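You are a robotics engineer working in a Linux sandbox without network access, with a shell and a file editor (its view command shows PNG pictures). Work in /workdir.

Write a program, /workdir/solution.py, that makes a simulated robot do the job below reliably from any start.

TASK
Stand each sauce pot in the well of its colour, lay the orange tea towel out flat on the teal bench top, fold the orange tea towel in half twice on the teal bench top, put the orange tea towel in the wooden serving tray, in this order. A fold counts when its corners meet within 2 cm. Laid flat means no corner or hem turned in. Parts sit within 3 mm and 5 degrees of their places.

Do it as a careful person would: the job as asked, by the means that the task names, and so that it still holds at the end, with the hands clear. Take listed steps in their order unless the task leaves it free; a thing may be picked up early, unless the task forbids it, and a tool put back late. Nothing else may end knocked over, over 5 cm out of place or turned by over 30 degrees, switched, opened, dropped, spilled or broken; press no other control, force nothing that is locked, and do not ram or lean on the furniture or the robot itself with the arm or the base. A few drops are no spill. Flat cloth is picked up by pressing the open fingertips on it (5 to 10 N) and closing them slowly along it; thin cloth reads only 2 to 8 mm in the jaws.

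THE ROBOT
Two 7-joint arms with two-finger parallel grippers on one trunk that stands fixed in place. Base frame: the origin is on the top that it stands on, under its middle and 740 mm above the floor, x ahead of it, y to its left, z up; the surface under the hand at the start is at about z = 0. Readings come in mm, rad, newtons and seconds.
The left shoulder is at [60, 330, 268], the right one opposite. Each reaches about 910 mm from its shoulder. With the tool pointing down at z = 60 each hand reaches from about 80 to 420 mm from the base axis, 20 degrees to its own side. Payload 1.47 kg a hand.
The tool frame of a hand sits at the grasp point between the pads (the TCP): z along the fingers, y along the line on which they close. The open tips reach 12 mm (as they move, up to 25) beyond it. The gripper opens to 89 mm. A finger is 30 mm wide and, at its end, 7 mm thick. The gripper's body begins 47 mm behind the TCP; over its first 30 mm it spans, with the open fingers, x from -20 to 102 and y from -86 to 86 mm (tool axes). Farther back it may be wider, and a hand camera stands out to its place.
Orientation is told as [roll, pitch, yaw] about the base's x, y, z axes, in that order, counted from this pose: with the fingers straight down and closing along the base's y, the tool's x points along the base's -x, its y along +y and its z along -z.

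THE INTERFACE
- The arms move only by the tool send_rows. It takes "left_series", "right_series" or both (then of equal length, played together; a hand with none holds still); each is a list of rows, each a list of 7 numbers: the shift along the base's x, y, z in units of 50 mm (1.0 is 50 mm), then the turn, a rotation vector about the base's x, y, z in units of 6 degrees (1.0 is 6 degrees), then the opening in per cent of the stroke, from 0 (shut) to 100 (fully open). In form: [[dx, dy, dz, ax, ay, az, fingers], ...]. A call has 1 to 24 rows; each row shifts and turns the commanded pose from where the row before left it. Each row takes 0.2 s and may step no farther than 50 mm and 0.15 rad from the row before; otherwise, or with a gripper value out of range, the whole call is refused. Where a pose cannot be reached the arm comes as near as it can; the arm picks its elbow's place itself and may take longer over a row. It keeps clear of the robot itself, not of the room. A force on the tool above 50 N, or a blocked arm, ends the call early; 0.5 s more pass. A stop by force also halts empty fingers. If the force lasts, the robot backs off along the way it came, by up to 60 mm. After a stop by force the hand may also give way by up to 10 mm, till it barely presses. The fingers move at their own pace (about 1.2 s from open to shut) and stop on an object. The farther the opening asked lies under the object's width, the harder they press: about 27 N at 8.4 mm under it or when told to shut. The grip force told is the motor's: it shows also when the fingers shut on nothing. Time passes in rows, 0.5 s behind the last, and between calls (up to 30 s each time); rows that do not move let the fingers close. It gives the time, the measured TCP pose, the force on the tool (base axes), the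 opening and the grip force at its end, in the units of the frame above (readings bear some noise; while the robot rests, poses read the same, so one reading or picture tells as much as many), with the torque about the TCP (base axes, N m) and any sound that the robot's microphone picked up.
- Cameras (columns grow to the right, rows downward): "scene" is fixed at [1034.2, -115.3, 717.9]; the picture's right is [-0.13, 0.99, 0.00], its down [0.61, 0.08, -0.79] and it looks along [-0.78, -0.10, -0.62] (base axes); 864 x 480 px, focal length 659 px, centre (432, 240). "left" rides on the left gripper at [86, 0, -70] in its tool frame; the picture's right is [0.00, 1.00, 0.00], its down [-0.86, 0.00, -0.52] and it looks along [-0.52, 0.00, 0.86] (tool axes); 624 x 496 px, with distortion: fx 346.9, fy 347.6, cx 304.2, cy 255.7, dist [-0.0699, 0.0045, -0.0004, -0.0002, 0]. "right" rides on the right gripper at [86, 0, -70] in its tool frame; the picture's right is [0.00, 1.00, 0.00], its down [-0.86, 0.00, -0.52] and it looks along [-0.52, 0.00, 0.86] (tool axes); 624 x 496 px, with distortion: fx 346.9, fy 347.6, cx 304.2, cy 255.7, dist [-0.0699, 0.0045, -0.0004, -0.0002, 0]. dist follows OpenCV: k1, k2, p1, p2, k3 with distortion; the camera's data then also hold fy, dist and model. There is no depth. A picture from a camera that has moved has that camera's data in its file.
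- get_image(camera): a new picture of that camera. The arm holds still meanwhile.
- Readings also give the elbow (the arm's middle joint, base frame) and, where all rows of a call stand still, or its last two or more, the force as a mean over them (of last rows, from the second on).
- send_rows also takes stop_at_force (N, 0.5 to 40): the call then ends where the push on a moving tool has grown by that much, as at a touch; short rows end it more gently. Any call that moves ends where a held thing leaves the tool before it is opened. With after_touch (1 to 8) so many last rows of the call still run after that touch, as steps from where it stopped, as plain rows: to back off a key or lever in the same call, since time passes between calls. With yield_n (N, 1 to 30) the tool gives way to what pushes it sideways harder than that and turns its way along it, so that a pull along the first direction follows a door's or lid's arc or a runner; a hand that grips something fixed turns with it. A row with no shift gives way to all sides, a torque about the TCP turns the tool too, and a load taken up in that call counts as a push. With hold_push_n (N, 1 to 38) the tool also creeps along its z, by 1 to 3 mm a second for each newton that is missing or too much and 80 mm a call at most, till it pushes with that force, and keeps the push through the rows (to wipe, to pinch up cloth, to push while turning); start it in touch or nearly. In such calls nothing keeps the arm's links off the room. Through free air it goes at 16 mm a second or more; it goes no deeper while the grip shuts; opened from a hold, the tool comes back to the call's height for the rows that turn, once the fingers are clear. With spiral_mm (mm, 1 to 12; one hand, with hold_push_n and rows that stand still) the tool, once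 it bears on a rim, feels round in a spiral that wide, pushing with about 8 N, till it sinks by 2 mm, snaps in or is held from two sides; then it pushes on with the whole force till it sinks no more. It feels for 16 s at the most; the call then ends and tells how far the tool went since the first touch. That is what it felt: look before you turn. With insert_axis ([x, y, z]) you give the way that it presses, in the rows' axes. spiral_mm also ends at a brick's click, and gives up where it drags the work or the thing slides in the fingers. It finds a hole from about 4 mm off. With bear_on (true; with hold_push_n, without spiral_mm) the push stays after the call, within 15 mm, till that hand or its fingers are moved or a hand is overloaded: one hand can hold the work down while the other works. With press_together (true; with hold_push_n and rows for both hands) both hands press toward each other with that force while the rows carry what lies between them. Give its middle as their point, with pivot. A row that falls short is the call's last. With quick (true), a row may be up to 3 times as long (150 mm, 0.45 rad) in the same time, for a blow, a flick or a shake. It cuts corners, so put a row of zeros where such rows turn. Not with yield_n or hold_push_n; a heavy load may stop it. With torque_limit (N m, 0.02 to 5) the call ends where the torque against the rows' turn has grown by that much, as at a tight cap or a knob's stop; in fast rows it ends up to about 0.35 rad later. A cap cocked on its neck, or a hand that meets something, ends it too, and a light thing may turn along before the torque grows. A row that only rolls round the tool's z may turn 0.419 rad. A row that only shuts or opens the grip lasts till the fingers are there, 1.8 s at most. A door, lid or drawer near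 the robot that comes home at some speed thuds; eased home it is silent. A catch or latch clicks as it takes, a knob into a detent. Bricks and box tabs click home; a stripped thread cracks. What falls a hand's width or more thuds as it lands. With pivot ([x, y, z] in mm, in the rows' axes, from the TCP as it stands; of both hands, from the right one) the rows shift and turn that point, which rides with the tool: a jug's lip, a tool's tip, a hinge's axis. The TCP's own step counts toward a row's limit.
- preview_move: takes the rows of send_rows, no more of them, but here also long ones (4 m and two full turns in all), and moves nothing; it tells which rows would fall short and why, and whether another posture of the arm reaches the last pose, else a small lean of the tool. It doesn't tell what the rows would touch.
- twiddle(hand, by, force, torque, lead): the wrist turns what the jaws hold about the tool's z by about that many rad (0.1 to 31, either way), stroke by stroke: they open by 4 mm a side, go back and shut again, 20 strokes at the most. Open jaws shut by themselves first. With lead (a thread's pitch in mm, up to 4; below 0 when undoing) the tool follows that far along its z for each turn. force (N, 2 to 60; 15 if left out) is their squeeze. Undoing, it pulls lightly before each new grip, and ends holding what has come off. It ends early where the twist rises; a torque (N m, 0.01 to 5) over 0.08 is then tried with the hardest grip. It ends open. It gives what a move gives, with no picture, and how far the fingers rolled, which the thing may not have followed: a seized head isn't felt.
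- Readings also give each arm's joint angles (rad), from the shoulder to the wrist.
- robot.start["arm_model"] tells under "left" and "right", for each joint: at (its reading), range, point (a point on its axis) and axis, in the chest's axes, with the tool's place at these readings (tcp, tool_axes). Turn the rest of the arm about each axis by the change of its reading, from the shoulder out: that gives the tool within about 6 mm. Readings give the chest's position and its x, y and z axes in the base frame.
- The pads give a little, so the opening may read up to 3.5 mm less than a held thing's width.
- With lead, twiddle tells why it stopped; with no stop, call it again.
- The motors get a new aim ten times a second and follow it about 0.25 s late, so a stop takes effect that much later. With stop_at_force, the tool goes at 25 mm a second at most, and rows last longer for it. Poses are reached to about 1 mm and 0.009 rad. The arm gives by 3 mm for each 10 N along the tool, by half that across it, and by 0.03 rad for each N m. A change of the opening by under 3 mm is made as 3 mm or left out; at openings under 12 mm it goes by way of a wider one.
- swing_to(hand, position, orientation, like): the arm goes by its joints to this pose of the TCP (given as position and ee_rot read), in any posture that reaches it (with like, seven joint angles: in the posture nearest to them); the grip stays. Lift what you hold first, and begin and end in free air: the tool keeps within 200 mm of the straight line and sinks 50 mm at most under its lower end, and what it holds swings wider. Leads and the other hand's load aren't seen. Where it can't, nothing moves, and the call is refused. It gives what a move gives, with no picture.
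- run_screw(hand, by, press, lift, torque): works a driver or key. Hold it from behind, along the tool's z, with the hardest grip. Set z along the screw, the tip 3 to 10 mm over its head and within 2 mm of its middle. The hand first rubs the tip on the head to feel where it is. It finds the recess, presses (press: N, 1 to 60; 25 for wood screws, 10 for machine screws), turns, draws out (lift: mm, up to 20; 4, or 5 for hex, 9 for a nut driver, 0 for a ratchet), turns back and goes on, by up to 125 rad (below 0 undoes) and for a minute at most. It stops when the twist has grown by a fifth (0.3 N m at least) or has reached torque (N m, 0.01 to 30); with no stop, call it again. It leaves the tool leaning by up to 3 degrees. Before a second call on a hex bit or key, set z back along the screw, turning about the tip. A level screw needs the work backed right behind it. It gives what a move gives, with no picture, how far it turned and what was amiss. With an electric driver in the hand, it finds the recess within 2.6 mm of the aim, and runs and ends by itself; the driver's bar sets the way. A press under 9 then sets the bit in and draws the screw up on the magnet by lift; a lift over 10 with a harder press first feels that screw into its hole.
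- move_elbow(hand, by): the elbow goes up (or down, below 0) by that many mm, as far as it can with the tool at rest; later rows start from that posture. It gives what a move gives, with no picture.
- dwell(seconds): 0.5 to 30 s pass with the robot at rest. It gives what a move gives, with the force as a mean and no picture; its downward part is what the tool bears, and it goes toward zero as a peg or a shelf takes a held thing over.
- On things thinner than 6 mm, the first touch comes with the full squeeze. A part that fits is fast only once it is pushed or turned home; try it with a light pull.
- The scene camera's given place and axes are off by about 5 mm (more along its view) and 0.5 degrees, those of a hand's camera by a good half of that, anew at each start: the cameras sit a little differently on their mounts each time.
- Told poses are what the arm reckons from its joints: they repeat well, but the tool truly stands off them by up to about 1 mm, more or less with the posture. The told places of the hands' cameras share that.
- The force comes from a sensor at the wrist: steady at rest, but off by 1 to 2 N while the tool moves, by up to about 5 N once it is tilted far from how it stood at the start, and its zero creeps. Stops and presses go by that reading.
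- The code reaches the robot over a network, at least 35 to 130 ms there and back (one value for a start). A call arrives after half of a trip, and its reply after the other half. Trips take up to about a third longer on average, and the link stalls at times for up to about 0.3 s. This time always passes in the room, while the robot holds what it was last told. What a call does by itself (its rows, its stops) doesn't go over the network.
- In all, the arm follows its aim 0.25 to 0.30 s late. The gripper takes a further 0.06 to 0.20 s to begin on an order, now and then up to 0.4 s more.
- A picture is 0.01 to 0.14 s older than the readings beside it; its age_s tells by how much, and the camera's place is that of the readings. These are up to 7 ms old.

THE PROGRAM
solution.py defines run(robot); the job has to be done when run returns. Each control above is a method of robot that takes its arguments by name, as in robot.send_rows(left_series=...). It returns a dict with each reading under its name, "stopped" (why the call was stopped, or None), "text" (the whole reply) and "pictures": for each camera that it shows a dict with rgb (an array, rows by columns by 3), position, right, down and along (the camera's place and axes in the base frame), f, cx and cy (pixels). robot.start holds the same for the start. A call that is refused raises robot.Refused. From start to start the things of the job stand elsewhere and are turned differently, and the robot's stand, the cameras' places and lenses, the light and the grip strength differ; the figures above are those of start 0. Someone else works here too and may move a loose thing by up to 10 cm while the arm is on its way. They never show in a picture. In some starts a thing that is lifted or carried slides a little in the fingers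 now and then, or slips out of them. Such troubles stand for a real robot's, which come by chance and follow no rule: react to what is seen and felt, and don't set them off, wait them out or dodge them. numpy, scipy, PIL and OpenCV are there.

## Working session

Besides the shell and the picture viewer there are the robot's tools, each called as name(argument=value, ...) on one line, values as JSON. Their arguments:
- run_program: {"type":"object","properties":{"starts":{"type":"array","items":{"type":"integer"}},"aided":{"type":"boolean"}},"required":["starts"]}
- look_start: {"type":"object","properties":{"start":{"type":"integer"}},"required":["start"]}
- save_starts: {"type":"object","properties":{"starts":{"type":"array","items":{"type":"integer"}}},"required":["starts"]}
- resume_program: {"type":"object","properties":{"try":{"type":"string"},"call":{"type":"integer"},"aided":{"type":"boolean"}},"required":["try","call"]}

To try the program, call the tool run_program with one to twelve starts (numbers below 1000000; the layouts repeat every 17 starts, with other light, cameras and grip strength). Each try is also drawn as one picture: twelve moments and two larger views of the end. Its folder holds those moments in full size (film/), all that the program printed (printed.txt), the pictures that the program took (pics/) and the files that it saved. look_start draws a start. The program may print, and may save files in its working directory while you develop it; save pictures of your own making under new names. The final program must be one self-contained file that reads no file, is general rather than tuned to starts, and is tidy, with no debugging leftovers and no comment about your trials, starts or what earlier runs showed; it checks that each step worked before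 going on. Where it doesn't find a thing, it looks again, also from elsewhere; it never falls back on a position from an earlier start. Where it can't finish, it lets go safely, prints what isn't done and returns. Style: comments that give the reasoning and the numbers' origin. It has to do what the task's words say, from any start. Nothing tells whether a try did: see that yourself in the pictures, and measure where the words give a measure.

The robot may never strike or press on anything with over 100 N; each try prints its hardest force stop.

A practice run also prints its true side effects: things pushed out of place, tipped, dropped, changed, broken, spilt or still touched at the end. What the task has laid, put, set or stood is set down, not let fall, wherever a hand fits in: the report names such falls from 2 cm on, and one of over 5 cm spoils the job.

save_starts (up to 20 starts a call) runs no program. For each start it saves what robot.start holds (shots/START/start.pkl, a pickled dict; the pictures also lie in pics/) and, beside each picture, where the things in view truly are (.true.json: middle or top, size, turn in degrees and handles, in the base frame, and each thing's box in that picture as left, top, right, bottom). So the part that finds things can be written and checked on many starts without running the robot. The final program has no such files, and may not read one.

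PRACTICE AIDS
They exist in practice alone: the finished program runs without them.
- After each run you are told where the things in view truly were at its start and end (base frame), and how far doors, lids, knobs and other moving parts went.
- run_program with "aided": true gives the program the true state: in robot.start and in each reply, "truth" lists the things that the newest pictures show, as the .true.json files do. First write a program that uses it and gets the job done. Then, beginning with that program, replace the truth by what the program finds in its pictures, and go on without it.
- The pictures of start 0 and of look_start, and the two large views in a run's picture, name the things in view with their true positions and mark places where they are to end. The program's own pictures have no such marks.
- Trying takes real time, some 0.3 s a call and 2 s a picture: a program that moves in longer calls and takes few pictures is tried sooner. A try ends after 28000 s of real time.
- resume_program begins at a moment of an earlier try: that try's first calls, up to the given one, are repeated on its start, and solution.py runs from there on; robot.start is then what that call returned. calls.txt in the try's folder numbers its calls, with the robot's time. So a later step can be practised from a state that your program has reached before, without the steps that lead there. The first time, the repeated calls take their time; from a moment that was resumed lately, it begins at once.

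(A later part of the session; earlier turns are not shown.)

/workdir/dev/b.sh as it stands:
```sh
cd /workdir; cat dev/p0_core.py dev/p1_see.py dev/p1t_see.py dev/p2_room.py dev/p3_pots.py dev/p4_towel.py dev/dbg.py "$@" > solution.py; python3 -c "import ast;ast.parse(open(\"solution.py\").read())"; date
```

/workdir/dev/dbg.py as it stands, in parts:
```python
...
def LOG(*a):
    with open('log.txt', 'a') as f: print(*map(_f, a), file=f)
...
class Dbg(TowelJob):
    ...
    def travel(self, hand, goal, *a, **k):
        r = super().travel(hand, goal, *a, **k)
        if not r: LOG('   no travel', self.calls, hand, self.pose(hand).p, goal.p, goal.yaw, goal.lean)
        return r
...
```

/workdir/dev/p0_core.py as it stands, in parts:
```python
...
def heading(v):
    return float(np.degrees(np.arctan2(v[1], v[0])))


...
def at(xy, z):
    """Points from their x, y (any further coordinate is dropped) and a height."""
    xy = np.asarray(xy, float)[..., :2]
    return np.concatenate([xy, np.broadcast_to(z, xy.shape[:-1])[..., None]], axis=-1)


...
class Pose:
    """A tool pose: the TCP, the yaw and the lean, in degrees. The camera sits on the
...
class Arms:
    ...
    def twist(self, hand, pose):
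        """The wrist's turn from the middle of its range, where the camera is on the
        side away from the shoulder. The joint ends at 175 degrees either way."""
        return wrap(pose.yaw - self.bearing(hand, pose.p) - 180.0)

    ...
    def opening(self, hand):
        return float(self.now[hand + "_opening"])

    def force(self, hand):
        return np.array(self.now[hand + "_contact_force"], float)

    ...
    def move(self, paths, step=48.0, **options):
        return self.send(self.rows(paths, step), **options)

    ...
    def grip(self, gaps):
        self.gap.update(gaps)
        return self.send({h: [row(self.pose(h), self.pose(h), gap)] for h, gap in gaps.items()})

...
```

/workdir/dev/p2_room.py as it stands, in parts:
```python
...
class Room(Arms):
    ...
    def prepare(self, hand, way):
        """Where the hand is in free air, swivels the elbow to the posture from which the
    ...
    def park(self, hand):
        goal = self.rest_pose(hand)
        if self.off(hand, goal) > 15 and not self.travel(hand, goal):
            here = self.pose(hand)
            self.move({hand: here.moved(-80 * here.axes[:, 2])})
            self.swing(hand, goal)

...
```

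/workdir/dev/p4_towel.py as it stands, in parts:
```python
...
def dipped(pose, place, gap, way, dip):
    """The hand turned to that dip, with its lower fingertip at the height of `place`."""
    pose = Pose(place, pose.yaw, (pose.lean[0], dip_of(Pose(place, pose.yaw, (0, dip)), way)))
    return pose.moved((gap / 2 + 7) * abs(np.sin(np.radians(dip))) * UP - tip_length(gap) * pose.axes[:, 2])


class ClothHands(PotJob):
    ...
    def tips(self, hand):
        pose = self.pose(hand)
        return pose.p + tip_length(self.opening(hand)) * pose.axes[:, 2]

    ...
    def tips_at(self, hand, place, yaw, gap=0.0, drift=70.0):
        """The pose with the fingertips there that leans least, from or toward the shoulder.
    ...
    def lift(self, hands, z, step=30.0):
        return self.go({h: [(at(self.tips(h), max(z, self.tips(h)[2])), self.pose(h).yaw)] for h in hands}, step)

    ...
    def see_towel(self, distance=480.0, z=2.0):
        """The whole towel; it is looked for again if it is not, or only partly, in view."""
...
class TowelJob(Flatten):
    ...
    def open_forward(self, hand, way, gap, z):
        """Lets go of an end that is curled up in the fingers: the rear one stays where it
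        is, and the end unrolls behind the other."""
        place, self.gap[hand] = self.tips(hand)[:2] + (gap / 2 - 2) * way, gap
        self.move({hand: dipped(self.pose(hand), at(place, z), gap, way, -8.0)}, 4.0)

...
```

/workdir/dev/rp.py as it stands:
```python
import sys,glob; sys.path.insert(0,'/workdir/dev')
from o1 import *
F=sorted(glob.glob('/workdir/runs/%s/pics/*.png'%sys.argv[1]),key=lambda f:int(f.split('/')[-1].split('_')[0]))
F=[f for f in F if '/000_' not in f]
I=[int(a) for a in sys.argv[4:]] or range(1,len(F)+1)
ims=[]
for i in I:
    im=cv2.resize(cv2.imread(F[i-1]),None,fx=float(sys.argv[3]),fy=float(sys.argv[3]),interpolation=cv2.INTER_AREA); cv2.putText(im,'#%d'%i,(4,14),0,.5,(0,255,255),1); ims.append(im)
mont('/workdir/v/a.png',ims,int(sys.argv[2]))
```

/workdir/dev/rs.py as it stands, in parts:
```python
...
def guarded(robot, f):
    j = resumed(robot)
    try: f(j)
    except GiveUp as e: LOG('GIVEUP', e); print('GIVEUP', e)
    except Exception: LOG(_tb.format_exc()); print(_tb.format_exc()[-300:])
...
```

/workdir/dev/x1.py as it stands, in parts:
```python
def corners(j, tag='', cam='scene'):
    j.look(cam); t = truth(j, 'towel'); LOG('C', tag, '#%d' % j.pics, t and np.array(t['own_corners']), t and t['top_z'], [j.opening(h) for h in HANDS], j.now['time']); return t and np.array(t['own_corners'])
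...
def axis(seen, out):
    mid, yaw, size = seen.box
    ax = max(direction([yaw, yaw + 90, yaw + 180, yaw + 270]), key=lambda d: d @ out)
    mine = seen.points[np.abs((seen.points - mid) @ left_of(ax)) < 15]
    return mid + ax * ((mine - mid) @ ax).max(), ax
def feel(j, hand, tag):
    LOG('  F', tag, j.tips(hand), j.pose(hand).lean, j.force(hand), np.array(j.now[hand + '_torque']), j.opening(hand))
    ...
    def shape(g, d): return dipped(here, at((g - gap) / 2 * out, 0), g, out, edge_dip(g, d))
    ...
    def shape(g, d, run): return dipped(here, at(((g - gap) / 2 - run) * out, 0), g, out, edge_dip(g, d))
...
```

```bash
cd /workdir; cat >> dev/xm.py <<'EOF'
def fgrip(j, hand, edge, inward, theta, gap, depth, turn=None, z=0.5, pics=True):
    LOG('FG', hand, edge, dict(theta=theta, gap=gap, depth=depth))
    def pose(run, z, t): return dipped(Pose(np.zeros(3), heading(inward) + t), at(edge + run * inward, z), gap, -inward, theta)
    if turn is None: turn = min((90, -90), key=lambda t: abs(j.twist(hand, pose(0, 0, t))))
    j.gap[hand] = gap
    LOG('  travel', j.travel(hand, pose(-14, 60, turn)), turn, j.twist(hand, pose(0, 0, turn)))
    j.move({hand: pose(-14, 8, turn)}, 20.)
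    LOG('  touch', j.move({hand: pose(-14, -6, turn)}, 3., stop_at_force=3.), j.tips(hand), pose(-14, 0, turn).p - j.pose(hand).p, j.force(hand))
    z0 = (j.pose(hand).p - pose(-14, 0, turn).p)[2]
    j.move({hand: [pose(-14, z0 + z + 1, turn), pose(depth, z0 + z + 1, turn)]}, 8.)
    feel(j, hand, 'in')
    if pics: corners(j, 'in', hand)
    j.grip({hand: 0.0}); feel(j, hand, 'shut')
    if pics: corners(j, 'shut', hand)
def hang_lay(j, hand, inward, H=190., way=None):
    p, yaw = j.tips(hand)[:2], j.pose(hand).yaw
    j.move({hand: [j.tips_at(hand, at(p + 10 * inward, 70), yaw, drift=10.), j.tips_at(hand, at(p + 40 * inward, H + 30), yaw, drift=10.)]}, 25.)
    corners(j, 'hang'); LOG(j.tips(hand))
    way = -inward if way is None else way
    q = p + 100 * inward
    j.move({hand: [j.tips_at(hand, at(q + r * way, z), yaw, drift=10.) for r, z in ((-150, H + 15), (-100, H - 35), (-10, 85), (55, 48), (100, 11))]}, 20.)
    corners(j, 'down', hand)
    j.open_forward(hand, way, 40., 8.); j.lift([hand], 90.); corners(j, 'laid', hand)
EOF
cat dev/xm.py > dev/x1.py; cat >> dev/x1.py <<'EOF'
def exp(j):
    j.last_seen = np.array([354., -343.]); j.folded_toward = np.array([0, -1.])
    seen = j.see_towel(330., 8.); corners(j, 'start', 'right')
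    edge, out = axis(seen, np.array([0, 1.]))
    j.park('right')
    fgrip(j, 'left', edge, -out, 50., 34., 16.)
    hang_lay(j, 'left', -out)
    j.park('left'); seen = j.see_towel(330., 8.)
def run(robot): guarded(robot, exp)
EOF
python3 dev/rs.py dev/x1.py 049_start35:552
```

```text
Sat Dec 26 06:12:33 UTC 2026
049_start35 ['347', '552.5', 's', 'send_rows']
```

resume_program(try="049_start35", call=347, aided=true)

```text
start 35: the program ran to its end; ended at 597 s after 28 calls; force stops 0; side effects: none; picture: runs/054_start35/film.png
truly, at the start (base frame, mm): wooden serving tray middle [299.0, 352.0, 16.0], turned -164.0 degrees; chilli sauce pot middle [142.0, -191.0, 30.0], turned -109.0 degrees; garlic sauce pot middle [49.0, 97.0, 30.0], turned -7.0 degrees; mint sauce pot middle [134.0, 53.0, 30.0], turned 180.0 degrees; mango sauce pot middle [367.0, 42.0, 30.0], turned 150.0 degrees; orange tea towel middle [406.0, -228.0, 25.0], its own corners [[474.0, -292.0, 16.0], [384.0, -271.0, 1.0], [428.0, -193.0, 27.0], [475.0, -288.0, 44.0]], 19% lying open; teal bench top top [200.0, 100.0, 0.0], turned 90.0 degrees; serving tray top [290.0, 381.0, 6.0], turned -164.0 degrees
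truly, at the end (base frame, mm): wooden serving tray middle [299.0, 351.0, 16.0], turned -164.0 degrees; chilli sauce pot middle [403.0, 251.0, 36.0], turned 38.0 degrees; garlic sauce pot middle [358.0, 238.0, 36.0], turned -22.0 degrees; mint sauce pot middle [311.0, 224.0, 36.0], turned -129.0 degrees; mango sauce pot middle [264.0, 211.0, 36.0], turned -161.0 degrees; orange tea towel middle [357.0, -351.0, 4.0], its own corners [[415.0, -443.0, 20.0], [410.0, -414.0, 1.0], [424.0, -444.0, 1.0], [410.0, -449.0, 19.0]], 27% lying open; serving tray top [290.0, 381.0, 6.0], turned -164.0 degrees
```

```bash
cd /workdir; cat runs/054_start35/log.txt; ls runs/054_start35/pics; python3 dev/rp.py 054_start35 3 0.8 1 3 4 5 6 7 8
```

```text
area 1 [365,-248] 19.6 0.109
  pic #1 right t 558 (0.251 ([354,-344] 90 [202,150]) [198,138] [201,148] [4.8,6.5,3.1,2.1] 1) {24 [[411,-441,19],[418,-437,1],[421,-442,3],[416,-430,22]] 0.27}
C start #2 [[411,-441,19],[418,-437,1],[421,-442,3],[416,-430,22]] 24 (39.7 88.8) 558
FG left [354,-243] {50 34 16}
  travel True -90 62.1
  touch stopped in row 5 (left hand): the force on the tool changed by as much as was asked; the commanded pose now lies on the row's line, as far along as the tool got [353,-229,19] [0.45,0.35,-0.52] [-0.1,-0.2,0.5]
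  F in [354,-258,21] [0.0,50.3] [-0.5,0.0,-0.1] [-0.03,-0.03,0.07] 33.5
C in #3 [[411,-441,19],[418,-437,1],[421,-442,3],[416,-430,22]] 24 (33.5 88.8) 570
  F shut [354,-258,21] [-0.1,50.3] [-0.4,0.1,0.0] [-0.01,-0.03,0.06] 2.4
C shut #4 [[411,-442,18],[418,-437,1],[421,-443,3],[416,-430,22]] 30 (2.4 88.8) 572
C hang #5 [[421,-331,32],[414,-283,30],[424,-298,25],[421,-328,33]] 225 (1.9 88.8) 576
[354,-297,220]
C down #6 [[416,-444,20],[410,-415,1],[424,-446,1],[410,-451,18]] 20 (1.9 88.8) 583
C laid #7 [[415,-443,20],[410,-414,1],[424,-444,1],[410,-449,19]] 20 (40 88.8) 586
   swivel left 2.06 0.235 0.653
  pic #8 right t 596 (0.259 ([351,-348] 90.1 [205,151]) [201,141] [204,149] [5.9,8.7,2.0,1.5] 1) {20 [[415,-443,20],[410,-414,1],[424,-444,1],[410,-449,19]] 0.27}
397_right.json
397_right.png
398_right.json
398_right.png
406_left.json
406_left.png
408_left.json
408_left.png
410_scene.json
410_scene.png
413_left.json
413_left.png
416_left.json
416_left.png
422_right.json
422_right.png
```

View /workdir/v/a.png

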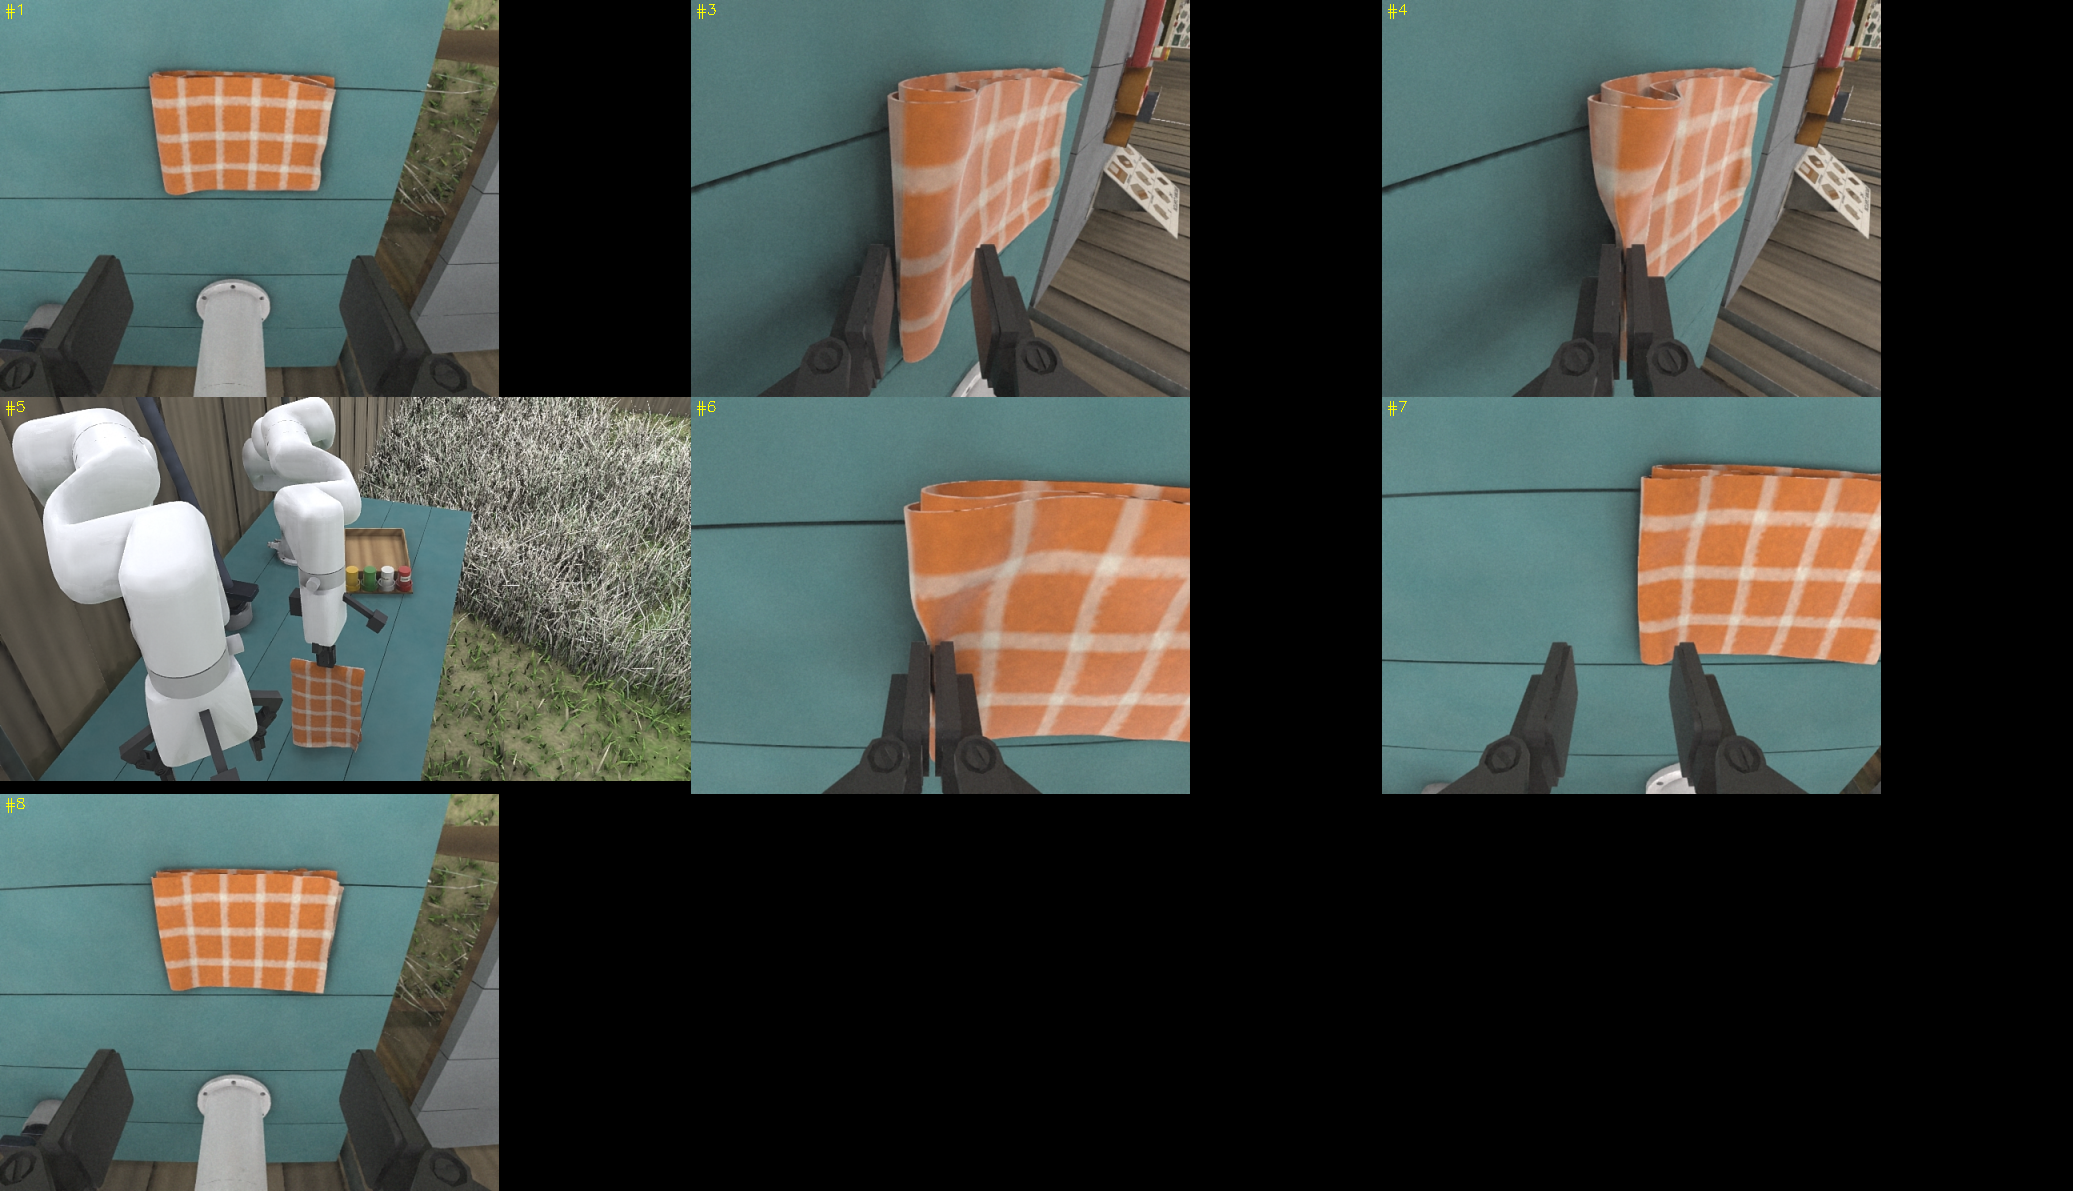

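```bash
cd /workdir; cat >> dev/xm.py <<'EOF'
def hang_lay2(j, hand, inward, way, end, path, H=190., yaw2=None, z=8.):
    p, yaw = j.tips(hand)[:2], j.pose(hand).yaw
    j.move({hand: [j.tips_at(hand, at(p + 10 * inward, 70), yaw, drift=10.), j.tips_at(hand, at(p + 40 * inward, H + 30), yaw, drift=10.)]}, 25.)
    corners(j, 'hang'); LOG(j.tips(hand))
    poses = [j.tips_at(hand, at(end + r * way, z), yaw if yaw2 is None else yaw2, drift=10.) for r, z in path]
    LOG([p and p.lean for p in poses])
    j.travel(hand, poses[0], 25.); j.prepare(hand, poses[1:])
    j.move({hand: poses[1:3]}, 16.); corners(j, 'swept')
    j.move({hand: poses[3:]}, 16.)
    corners(j, 'down', hand)
    j.open_forward(hand, way, 40., z); j.lift([hand], 90.); corners(j, 'laid', hand)
EOF
cat dev/xm.py > dev/x1.py; cat >> dev/x1.py <<'EOF'
PATH = ((-330, 215), (-310, 180), (-220, 172), (-160, 140), (-90, 85), (-40, 45), (0, 11))
def exp(j):
    j.last_seen = np.array([354., -343.]); j.folded_toward = np.array([0, -1.])
    seen = j.see_towel(330., 8.)
    edge, out = axis(seen, np.array([0, 1.]))
    j.park('left')
    fgrip(j, 'right', edge, -out, 50., 34., 19., pics=False)
    hang_lay2(j, 'right', -out, -out, np.array([354., -400.]), PATH)
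    j.last_seen = np.array([354., -300.]); seen = j.see_towel(330., 8.)
    edge, out = axis(seen, np.array([0, -1.]))
    fgrip(j, 'right', edge, -out, 50., 34., 19.)
    hang_lay2(j, 'right', -out, out, np.array([354., -400.]), PATH)
    j.last_seen = np.array([354., -300.]); seen = j.see_towel(330., 8.)
def run(robot): guarded(robot, exp)
EOF
python3 dev/rs.py dev/x1.py 049_start35:552
```

```text
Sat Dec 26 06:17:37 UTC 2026
049_start35 ['347', '552.5', 's', 'send_rows']
```

resume_program(try="049_start35", call=347, aided=true)

```text
start 35: the program ran to its end; ended at 620 s after 48 calls; force stops 0; side effects: none; picture: runs/055_start35/film.png
truly, at the start (base frame, mm): wooden serving tray middle [299.0, 352.0, 16.0], turned -164.0 degrees; chilli sauce pot middle [142.0, -191.0, 30.0], turned -109.0 degrees; garlic sauce pot middle [49.0, 97.0, 30.0], turned -7.0 degrees; mint sauce pot middle [134.0, 53.0, 30.0], turned 180.0 degrees; mango sauce pot middle [367.0, 42.0, 30.0], turned 150.0 degrees; orange tea towel middle [406.0, -228.0, 25.0], its own corners [[474.0, -292.0, 16.0], [384.0, -271.0, 1.0], [428.0, -193.0, 27.0], [475.0, -288.0, 44.0]], 19% lying open; teal bench top top [200.0, 100.0, 0.0], turned 90.0 degrees; serving tray top [290.0, 381.0, 6.0], turned -164.0 degrees
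truly, at the end (base frame, mm): wooden serving tray middle [299.0, 351.0, 16.0], turned -164.0 degrees; chilli sauce pot middle [403.0, 251.0, 36.0], turned 38.0 degrees; garlic sauce pot middle [358.0, 238.0, 36.0], turned -22.0 degrees; mint sauce pot middle [311.0, 224.0, 36.0], turned -129.0 degrees; mango sauce pot middle [264.0, 211.0, 36.0], turned -161.0 degrees; orange tea towel middle [330.0, -289.0, 13.0], its own corners [[374.0, -224.0, 1.0], [395.0, -218.0, 2.0], [294.0, -154.0, 1.0], [265.0, -217.0, 17.0]], 28% lying open; teal bench top top [200.0, 100.0, 0.0], turned 90.0 degrees; serving tray top [290.0, 381.0, 6.0], turned -164.0 degrees
```

```bash
cd /workdir; cat runs/055_start35/log.txt; python3 dev/rp.py 055_start35 4 0.7 2 3 4 5 6 7 8 9 10 11 12 13
```

```text
area 1 [365,-248] 19.6 0.109
  pic #1 right t 556 (0.25 ([354,-344] 90 [202,150]) [198,136] [201,149] [4.2,5.8,3.3,0.7] 1) {24 [[411,-441,19],[418,-437,1],[421,-442,3],[416,-430,22]] 0.27}
FG right [354,-243] {50 34 19}
   swivel right 2.38 0.338 0.338
  travel True -90 -19.8
  touch stopped in row 5 (right hand): the force on the tool changed by as much as was asked; the commanded pose now lies on the row's line, as far along as the tool got [354,-229,18] [-0.65,0.35,-0.12] [0.8,-1.3,2.8]
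  F in [354,-261,20] [-0.5,50.2] [0.7,-0.9,0.7] [0.26,0.06,-0.11] 34
  F shut [354,-261,19] [-0.5,50.2] [0.7,-0.9,0.7] [0.27,0.06,-0.12] 12.4
C hang #2 [[372,-326,31],[389,-278,24],[373,-305,1],[357,-338,11]] 227 (39.7 10.8) 576
[353,-302,219]
([0.0,0.0] [0.0,0.0] [0.0,0.0] [0.0,0.0] [0.0,0.0] [0.0,0.0] [0.0,0.0])
C swept #3 [[368,-117,1],[398,-98,1],[342,-125,1],[328,-148,1]] 178 (39.7 10.8) 582
C down #4 [[361,-227,3],[402,-216,4],[303,-165,1],[305,-227,9]] 45 (39.7 10.8) 586
C laid #5 [[361,-227,3],[403,-215,4],[303,-164,1],[305,-226,8]] 47 (39.7 40) 589
  pic #6 right t 591 (0.243 ([348,-289] 95.9 [253,132]) [186,49] [247,129] [13.7,21.8,1.1,22.4] 1) {47 [[361,-227,3],[403,-215,4],[303,-164,1],[305,-226,8]] 0.24}
FG right [361,-414] {50 34 19}
  travel True 90 24.5
  touch stopped in row 5 (right hand): the force on the tool changed by as much as was asked; the commanded pose now lies on the row's line, as far along as the tool got [363,-428,19] [-0.08,0.18,-0.32] [-0.4,-2.1,2.2]
  F in [359,-394,20] [0.1,-50.1] [-0.3,-0.5,-1.0] [0.06,-0.02,-0.08] 33.5
C in #7 [[361,-227,3],[403,-215,4],[303,-164,1],[306,-226,8]] 46 (39.7 33.5) 599
  F shut [359,-394,20] [0.1,-50.1] [-0.3,-0.7,-1.0] [0.08,-0.02,-0.08] 1.9
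C shut #8 [[361,-226,2],[403,-214,4],[304,-162,1],[305,-226,8]] 50 (39.7 1.9) 600
C hang #9 [[399,-364,29],[416,-329,30],[360,-245,1],[300,-361,4]] 225 (39.7 1.9) 604
[355,-354,220]
([0.0,0.0] [0.0,0.0] [0.0,0.0] [0.0,0.0] [0.0,0.0] [0.0,0.0] [0.0,0.0])
C swept #10 [[365,-122,1],[383,-104,2],[337,-57,1],[270,-146,3]] 178 (39.7 1.9) 610
C down #11 [[373,-225,1],[394,-218,1],[294,-155,1],[265,-218,17]] 37 (39.7 1.9) 615
C laid #12 [[374,-224,1],[395,-218,2],[294,-154,1],[265,-217,17]] 38 (39.7 40) 618
  pic #13 right t 620 (0.283 ([338,-288] 112 [280,162]) [122,86] [276,158] [7.4,3.4,2.5,24.2] 1) {38 [[374,-224,1],[395,-218,2],[294,-154,1],[265,-217,17]] 0.28}
```

View /workdir/v/a.png

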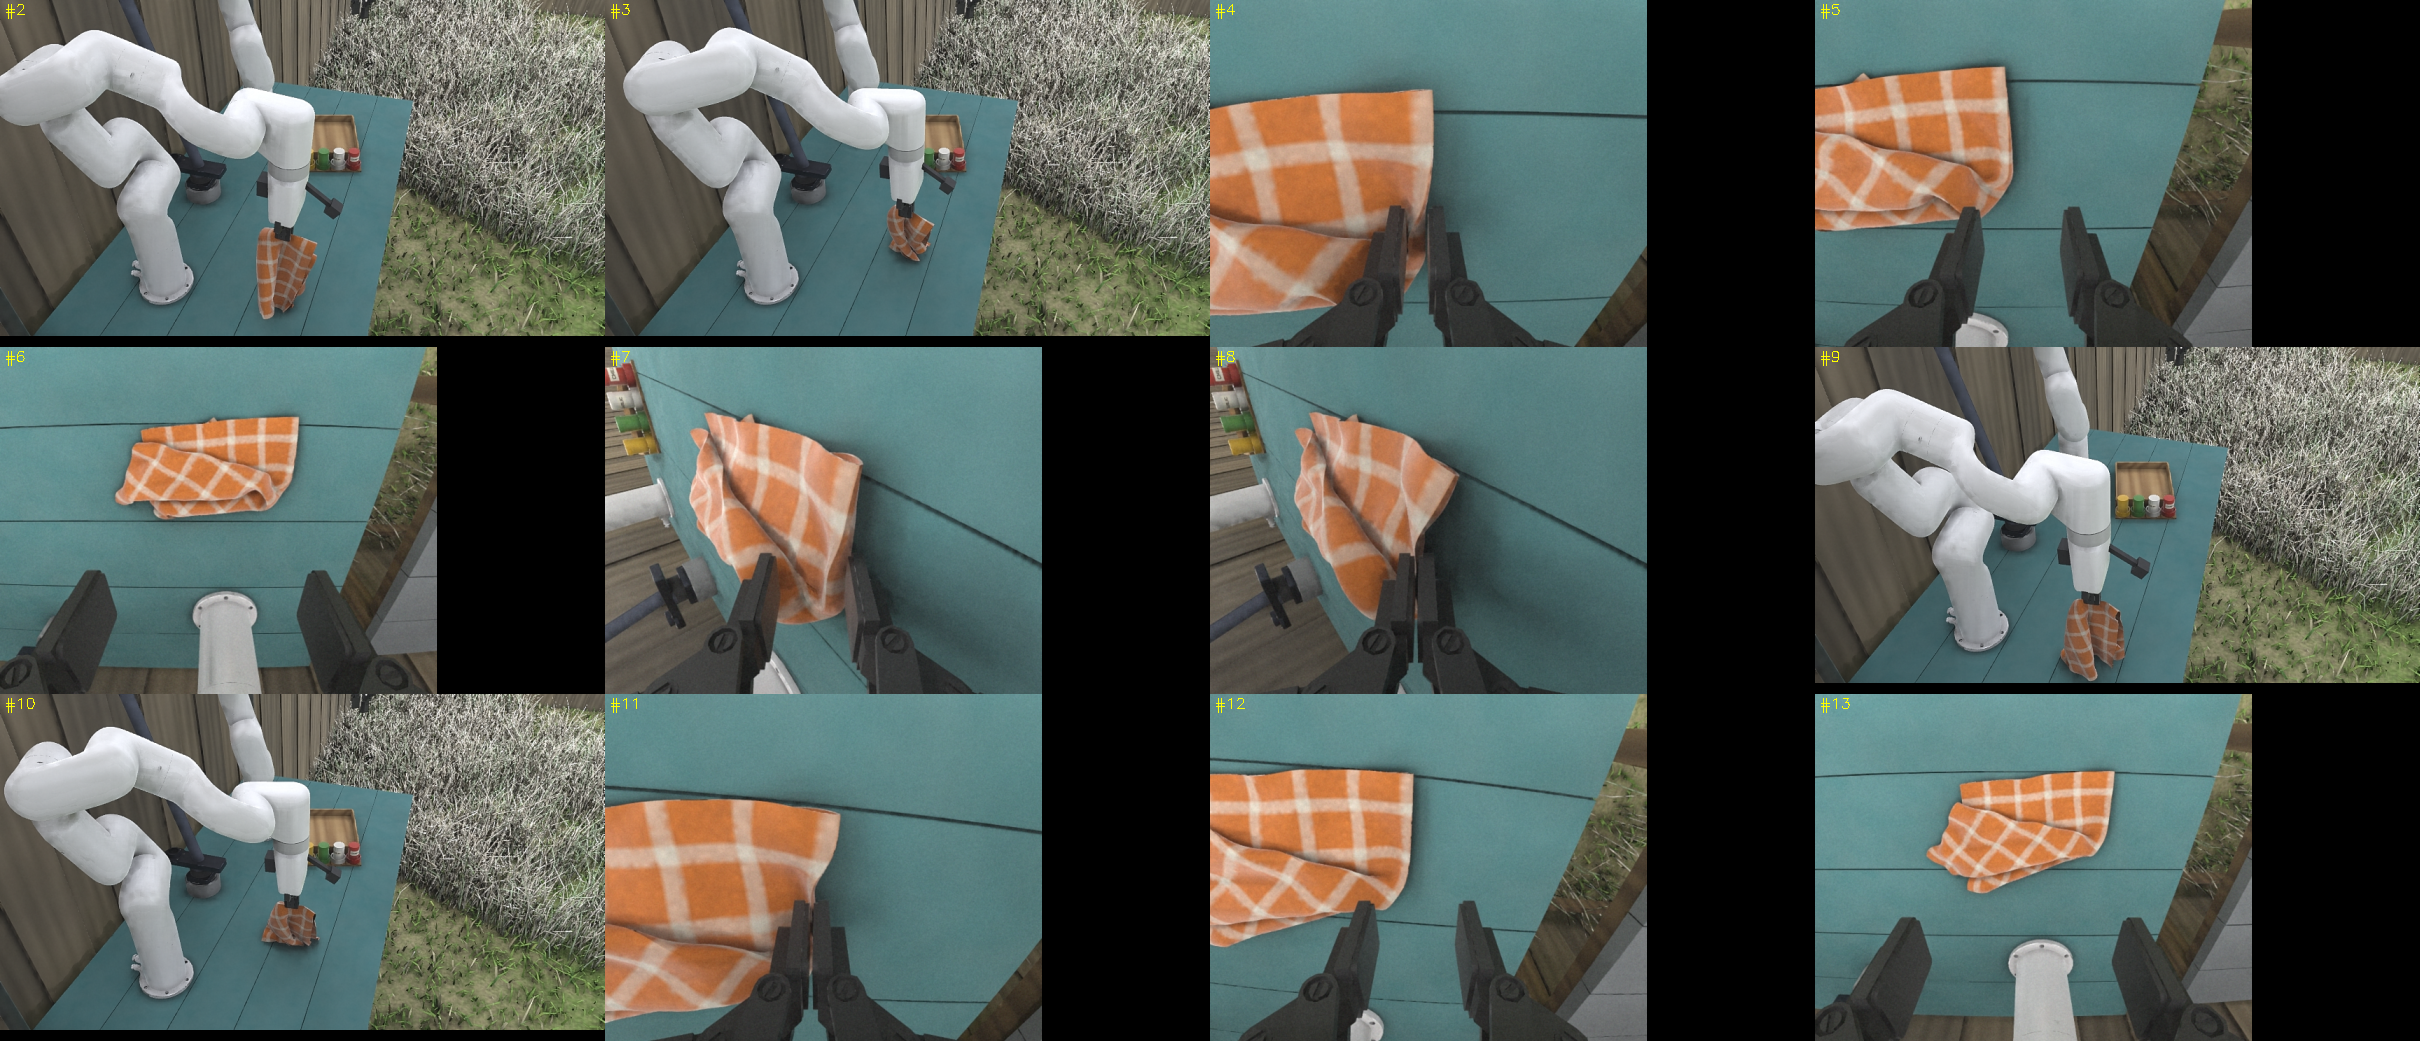

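```bash
cd /workdir; python3 - <<'EOF'
import cv2,glob,numpy as np
def im(run,i): return cv2.imread(sorted(glob.glob(f'runs/{run}/pics/*.png'))[i-1])
a=im('054_start35',3)[60:470,200:480]; b=im('054_start35',4)[60:470,200:480]; c=im('054_start35',5)[290:450,330:490]; d=im('055_start35',2)[310:470,330:490]; e=im('054_start35',6)[60:470,200:480]
o=[cv2.resize(x,None,fx=820/x.shape[0],fy=820/x.shape[0],interpolation=cv2.INTER_CUBIC) for x in (a,b,e)]
p=np.vstack([cv2.resize(x,(410,410),interpolation=cv2.INTER_CUBIC) for x in (c,d)])
cv2.imwrite('v/a.png',np.hstack(o+[p]))
EOF
```

```text
(no output)
```

View /workdir/v/a.png

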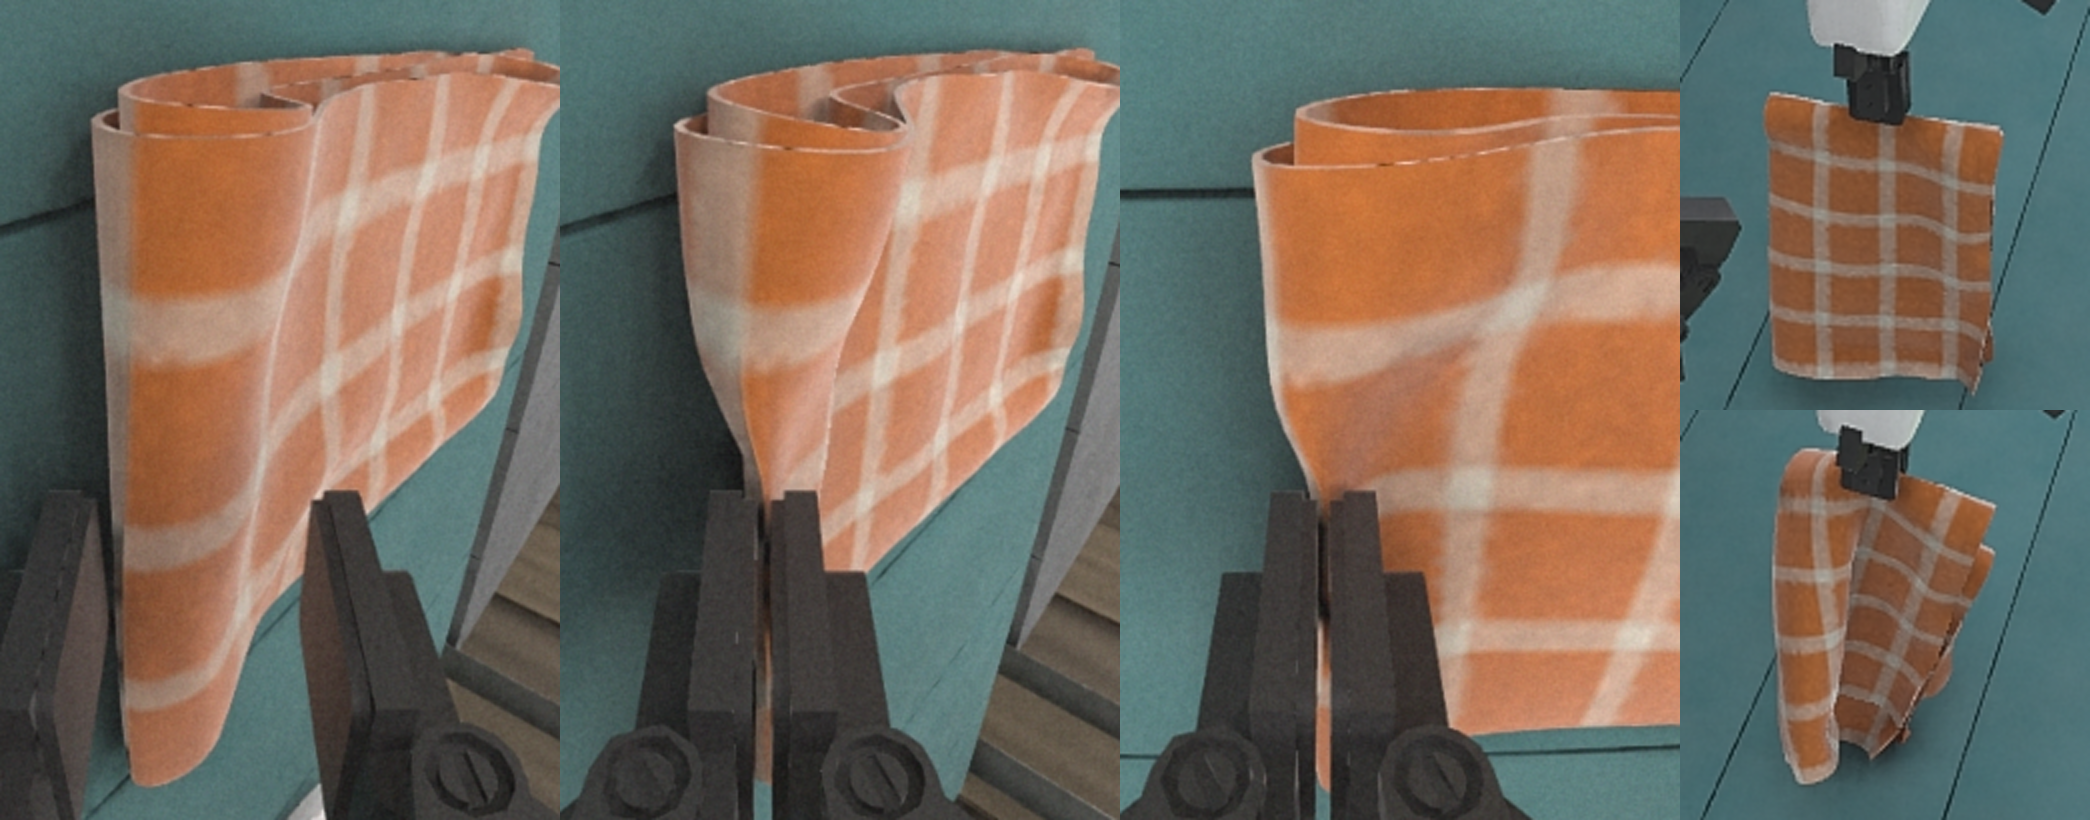

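```bash
cd /workdir; cat >> dev/xm.py <<'EOF'
def fgrip2(j, hand, edge, inward, theta, gap, depth, turn=None, pics=True):
    LOG('FG', hand, edge, dict(theta=theta, gap=gap, depth=depth))
    def pose(run, z, t, th=theta, g=gap): return dipped(Pose(np.zeros(3), heading(inward) + t), at(edge + run * inward, z), g, -inward, th)
    if turn is None: turn = min((90, -90), key=lambda t: abs(j.twist(hand, pose(0, 0, t))))
    j.gap[hand] = gap
    j.travel(hand, pose(-6, 60, turn))
    j.move({hand: [pose(-6, 10, turn), pose(depth - 10, 1.5, turn), pose(depth, 1.5, turn)]}, 12.)
    feel(j, hand, 'in')
    j.grip({hand: 0.0}); feel(j, hand, 'shut')
    if pics: corners(j, 'shut', hand)
    for th in (theta - 14, theta - 28):
        if j.opening(hand) < 5: break
        j.grip({hand: 26.}); j.move({hand: pose(depth, 1.5, turn, th, 26.)}); j.grip({hand: 0.0}); feel(j, hand, 'again')
        if pics: corners(j, 'shut', hand)
EOF
cat dev/xm.py > dev/x1.py; cat >> dev/x1.py <<'EOF'
PATH = ((-330, 215), (-310, 180), (-220, 172), (-160, 140), (-90, 85), (-40, 45), (0, 11))
def exp(j):
    j.last_seen = np.array([354., -343.]); j.folded_toward = np.array([0, -1.])
    seen = j.see_towel(330., 8.)
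    edge, out = axis(seen, np.array([0, 1.]))
    j.park('left')
    fgrip2(j, 'right', edge, -out, 38., 34., 17.)
    hang_lay2(j, 'right', -out, -out, np.array([354., -400.]), PATH)
    j.last_seen = np.array([354., -300.]); seen = j.see_towel(330., 8.)
    edge, out = axis(seen, np.array([0, -1.]))
    fgrip2(j, 'right', edge, -out, 38., 34., 17.)
    hang_lay2(j, 'right', -out, out, np.array([354., -400.]), PATH)
    j.last_seen = np.array([354., -300.]); seen = j.see_towel(330., 8.)
def run(robot): guarded(robot, exp)
EOF
python3 dev/rs.py dev/x1.py 049_start35:552
```

```text
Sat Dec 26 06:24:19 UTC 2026
049_start35 ['347', '552.5', 's', 'send_rows']
```

resume_program(try="049_start35", call=347, aided=true)

```text
start 35: the program ran to its end; ended at 625 s after 52 calls; force stops 0; side effects: none; picture: runs/056_start35/film.png
truly, at the start (base frame, mm): wooden serving tray middle [299.0, 352.0, 16.0], turned -164.0 degrees; chilli sauce pot middle [142.0, -191.0, 30.0], turned -109.0 degrees; garlic sauce pot middle [49.0, 97.0, 30.0], turned -7.0 degrees; mint sauce pot middle [134.0, 53.0, 30.0], turned 180.0 degrees; mango sauce pot middle [367.0, 42.0, 30.0], turned 150.0 degrees; orange tea towel middle [406.0, -228.0, 25.0], its own corners [[474.0, -292.0, 16.0], [384.0, -271.0, 1.0], [428.0, -193.0, 27.0], [475.0, -288.0, 44.0]], 19% lying open; teal bench top top [200.0, 100.0, 0.0], turned 90.0 degrees; serving tray top [290.0, 381.0, 6.0], turned -164.0 degrees
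truly, at the end (base frame, mm): wooden serving tray middle [299.0, 351.0, 16.0], turned -164.0 degrees; chilli sauce pot middle [403.0, 251.0, 36.0], turned 38.0 degrees; garlic sauce pot middle [358.0, 238.0, 36.0], turned -22.0 degrees; mint sauce pot middle [311.0, 224.0, 36.0], turned -129.0 degrees; mango sauce pot middle [264.0, 211.0, 36.0], turned -161.0 degrees; orange tea towel middle [357.0, -314.0, 4.0], its own corners [[425.0, -247.0, 1.0], [416.0, -204.0, 5.0], [418.0, -201.0, 3.0], [420.0, -239.0, 1.0]], 30% lying open; teal bench top top [200.0, 100.0, 0.0], turned 90.0 degrees; serving tray top [290.0, 381.0, 6.0], turned -164.0 degrees
```

```bash
cd /workdir; cat runs/056_start35/log.txt; python3 dev/rp.py 056_start35 5 0.6 2 3 4 5 6 7 8 9 10 11 12 13
```

```text
area 1 [365,-248] 19.6 0.109
  pic #1 right t 556 (0.25 ([354,-344] 90 [202,150]) [198,136] [201,149] [4.4,5.8,3.5,0.3] 1) {24 [[411,-441,19],[418,-437,1],[421,-442,3],[416,-430,22]] 0.27}
FG right [354,-243] {38 34 17}
  F in [353,-260,16] [-0.1,38.1] [0.6,-0.9,0.6] [0.23,0.07,-0.09] 34
  F shut [353,-260,16] [-0.1,38.1] [0.7,-1.0,0.5] [0.24,0.07,-0.09] 14
C shut #2 [[413,-435,20],[418,-437,1],[421,-443,3],[417,-430,21]] 26 (39.7 14) 568
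  F again [354,-260,10] [-0.0,24.0] [0.4,-0.5,0.3] [0.12,0.06,-0.04] 6.8
C shut #3 [[412,-426,20],[418,-437,1],[421,-442,2],[416,-422,21]] 27 (39.7 6.8) 576
  F again [355,-260,7] [-0.2,10.4] [-0.1,-1.5,7.5] [-0.03,0.08,-0.05] 6.5
C shut #4 [[414,-420,20],[418,-437,1],[421,-442,2],[418,-417,21]] 25 (39.7 6.5) 580
C hang #5 [[421,-330,62],[405,-284,23],[414,-298,21],[417,-324,59]] 235 (39.7 5.7) 582
[353,-300,217]
([0.0,0.0] [0.0,0.0] [0.0,0.0] [0.0,0.0] [0.0,0.0] [0.0,0.0] [0.0,0.0])
   swivel right 1.78 0.129 0.54
C swept #6 [[423,-195,14],[415,-122,1],[421,-130,1],[417,-190,11]] 190 (39.7 5.7) 590
C down #7 [[425,-257,1],[410,-214,6],[417,-214,1],[418,-249,1]] 35 (39.7 5.9) 594
C laid #8 [[425,-257,1],[410,-214,6],[417,-214,1],[418,-249,1]] 20 (39.7 40) 598
  pic #9 right t 599 (0.271 ([355,-320] 90.9 [219,146]) [216,138] [218,143] [3.4,7.8,1.5,1.1] 1) {20 [[425,-257,1],[410,-214,6],[417,-214,1],[418,-249,1]] 0.29}
FG right [357,-429] {38 34 17}
  F in [356,-411,16] [0.2,-38.0] [0.2,-0.5,-0.9] [0.06,0.02,-0.01] 33.5
  F shut [356,-412,15] [0.2,-37.9] [0.1,-0.9,-0.7] [0.05,0.01,-0.03] 4.3
C shut #10 [[425,-256,1],[410,-213,6],[417,-213,1],[418,-249,1]] 25 (39.7 4.3) 606
C hang #11 [[419,-391,51],[409,-338,19],[415,-352,13],[414,-386,51]] 230 (39.7 4.1) 609
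[354,-370,220]
([0.0,0.0] [0.0,0.0] [0.0,0.0] [0.0,0.0] [0.0,0.0] [0.0,0.0] [0.0,0.0])
C swept #12 [[419,-189,4],[416,-106,2],[419,-114,1],[408,-179,2]] 183 (39.7 4.1) 615
C down #13 [[425,-247,1],[416,-203,5],[418,-201,3],[420,-239,1]] 26 (39.7 4.1) 620
C laid #14 [[425,-247,1],[416,-204,5],[418,-201,3],[420,-239,1]] 20 (39.7 40) 623
  pic #15 right t 625 (0.274 ([354,-309] 89.2 [221,145]) [219,138] [220,144] [5.7,5.2,4.0,1.1] 1) {20 [[425,-247,1],[416,-204,5],[418,-201,3],[420,-239,1]] 0.3}
```

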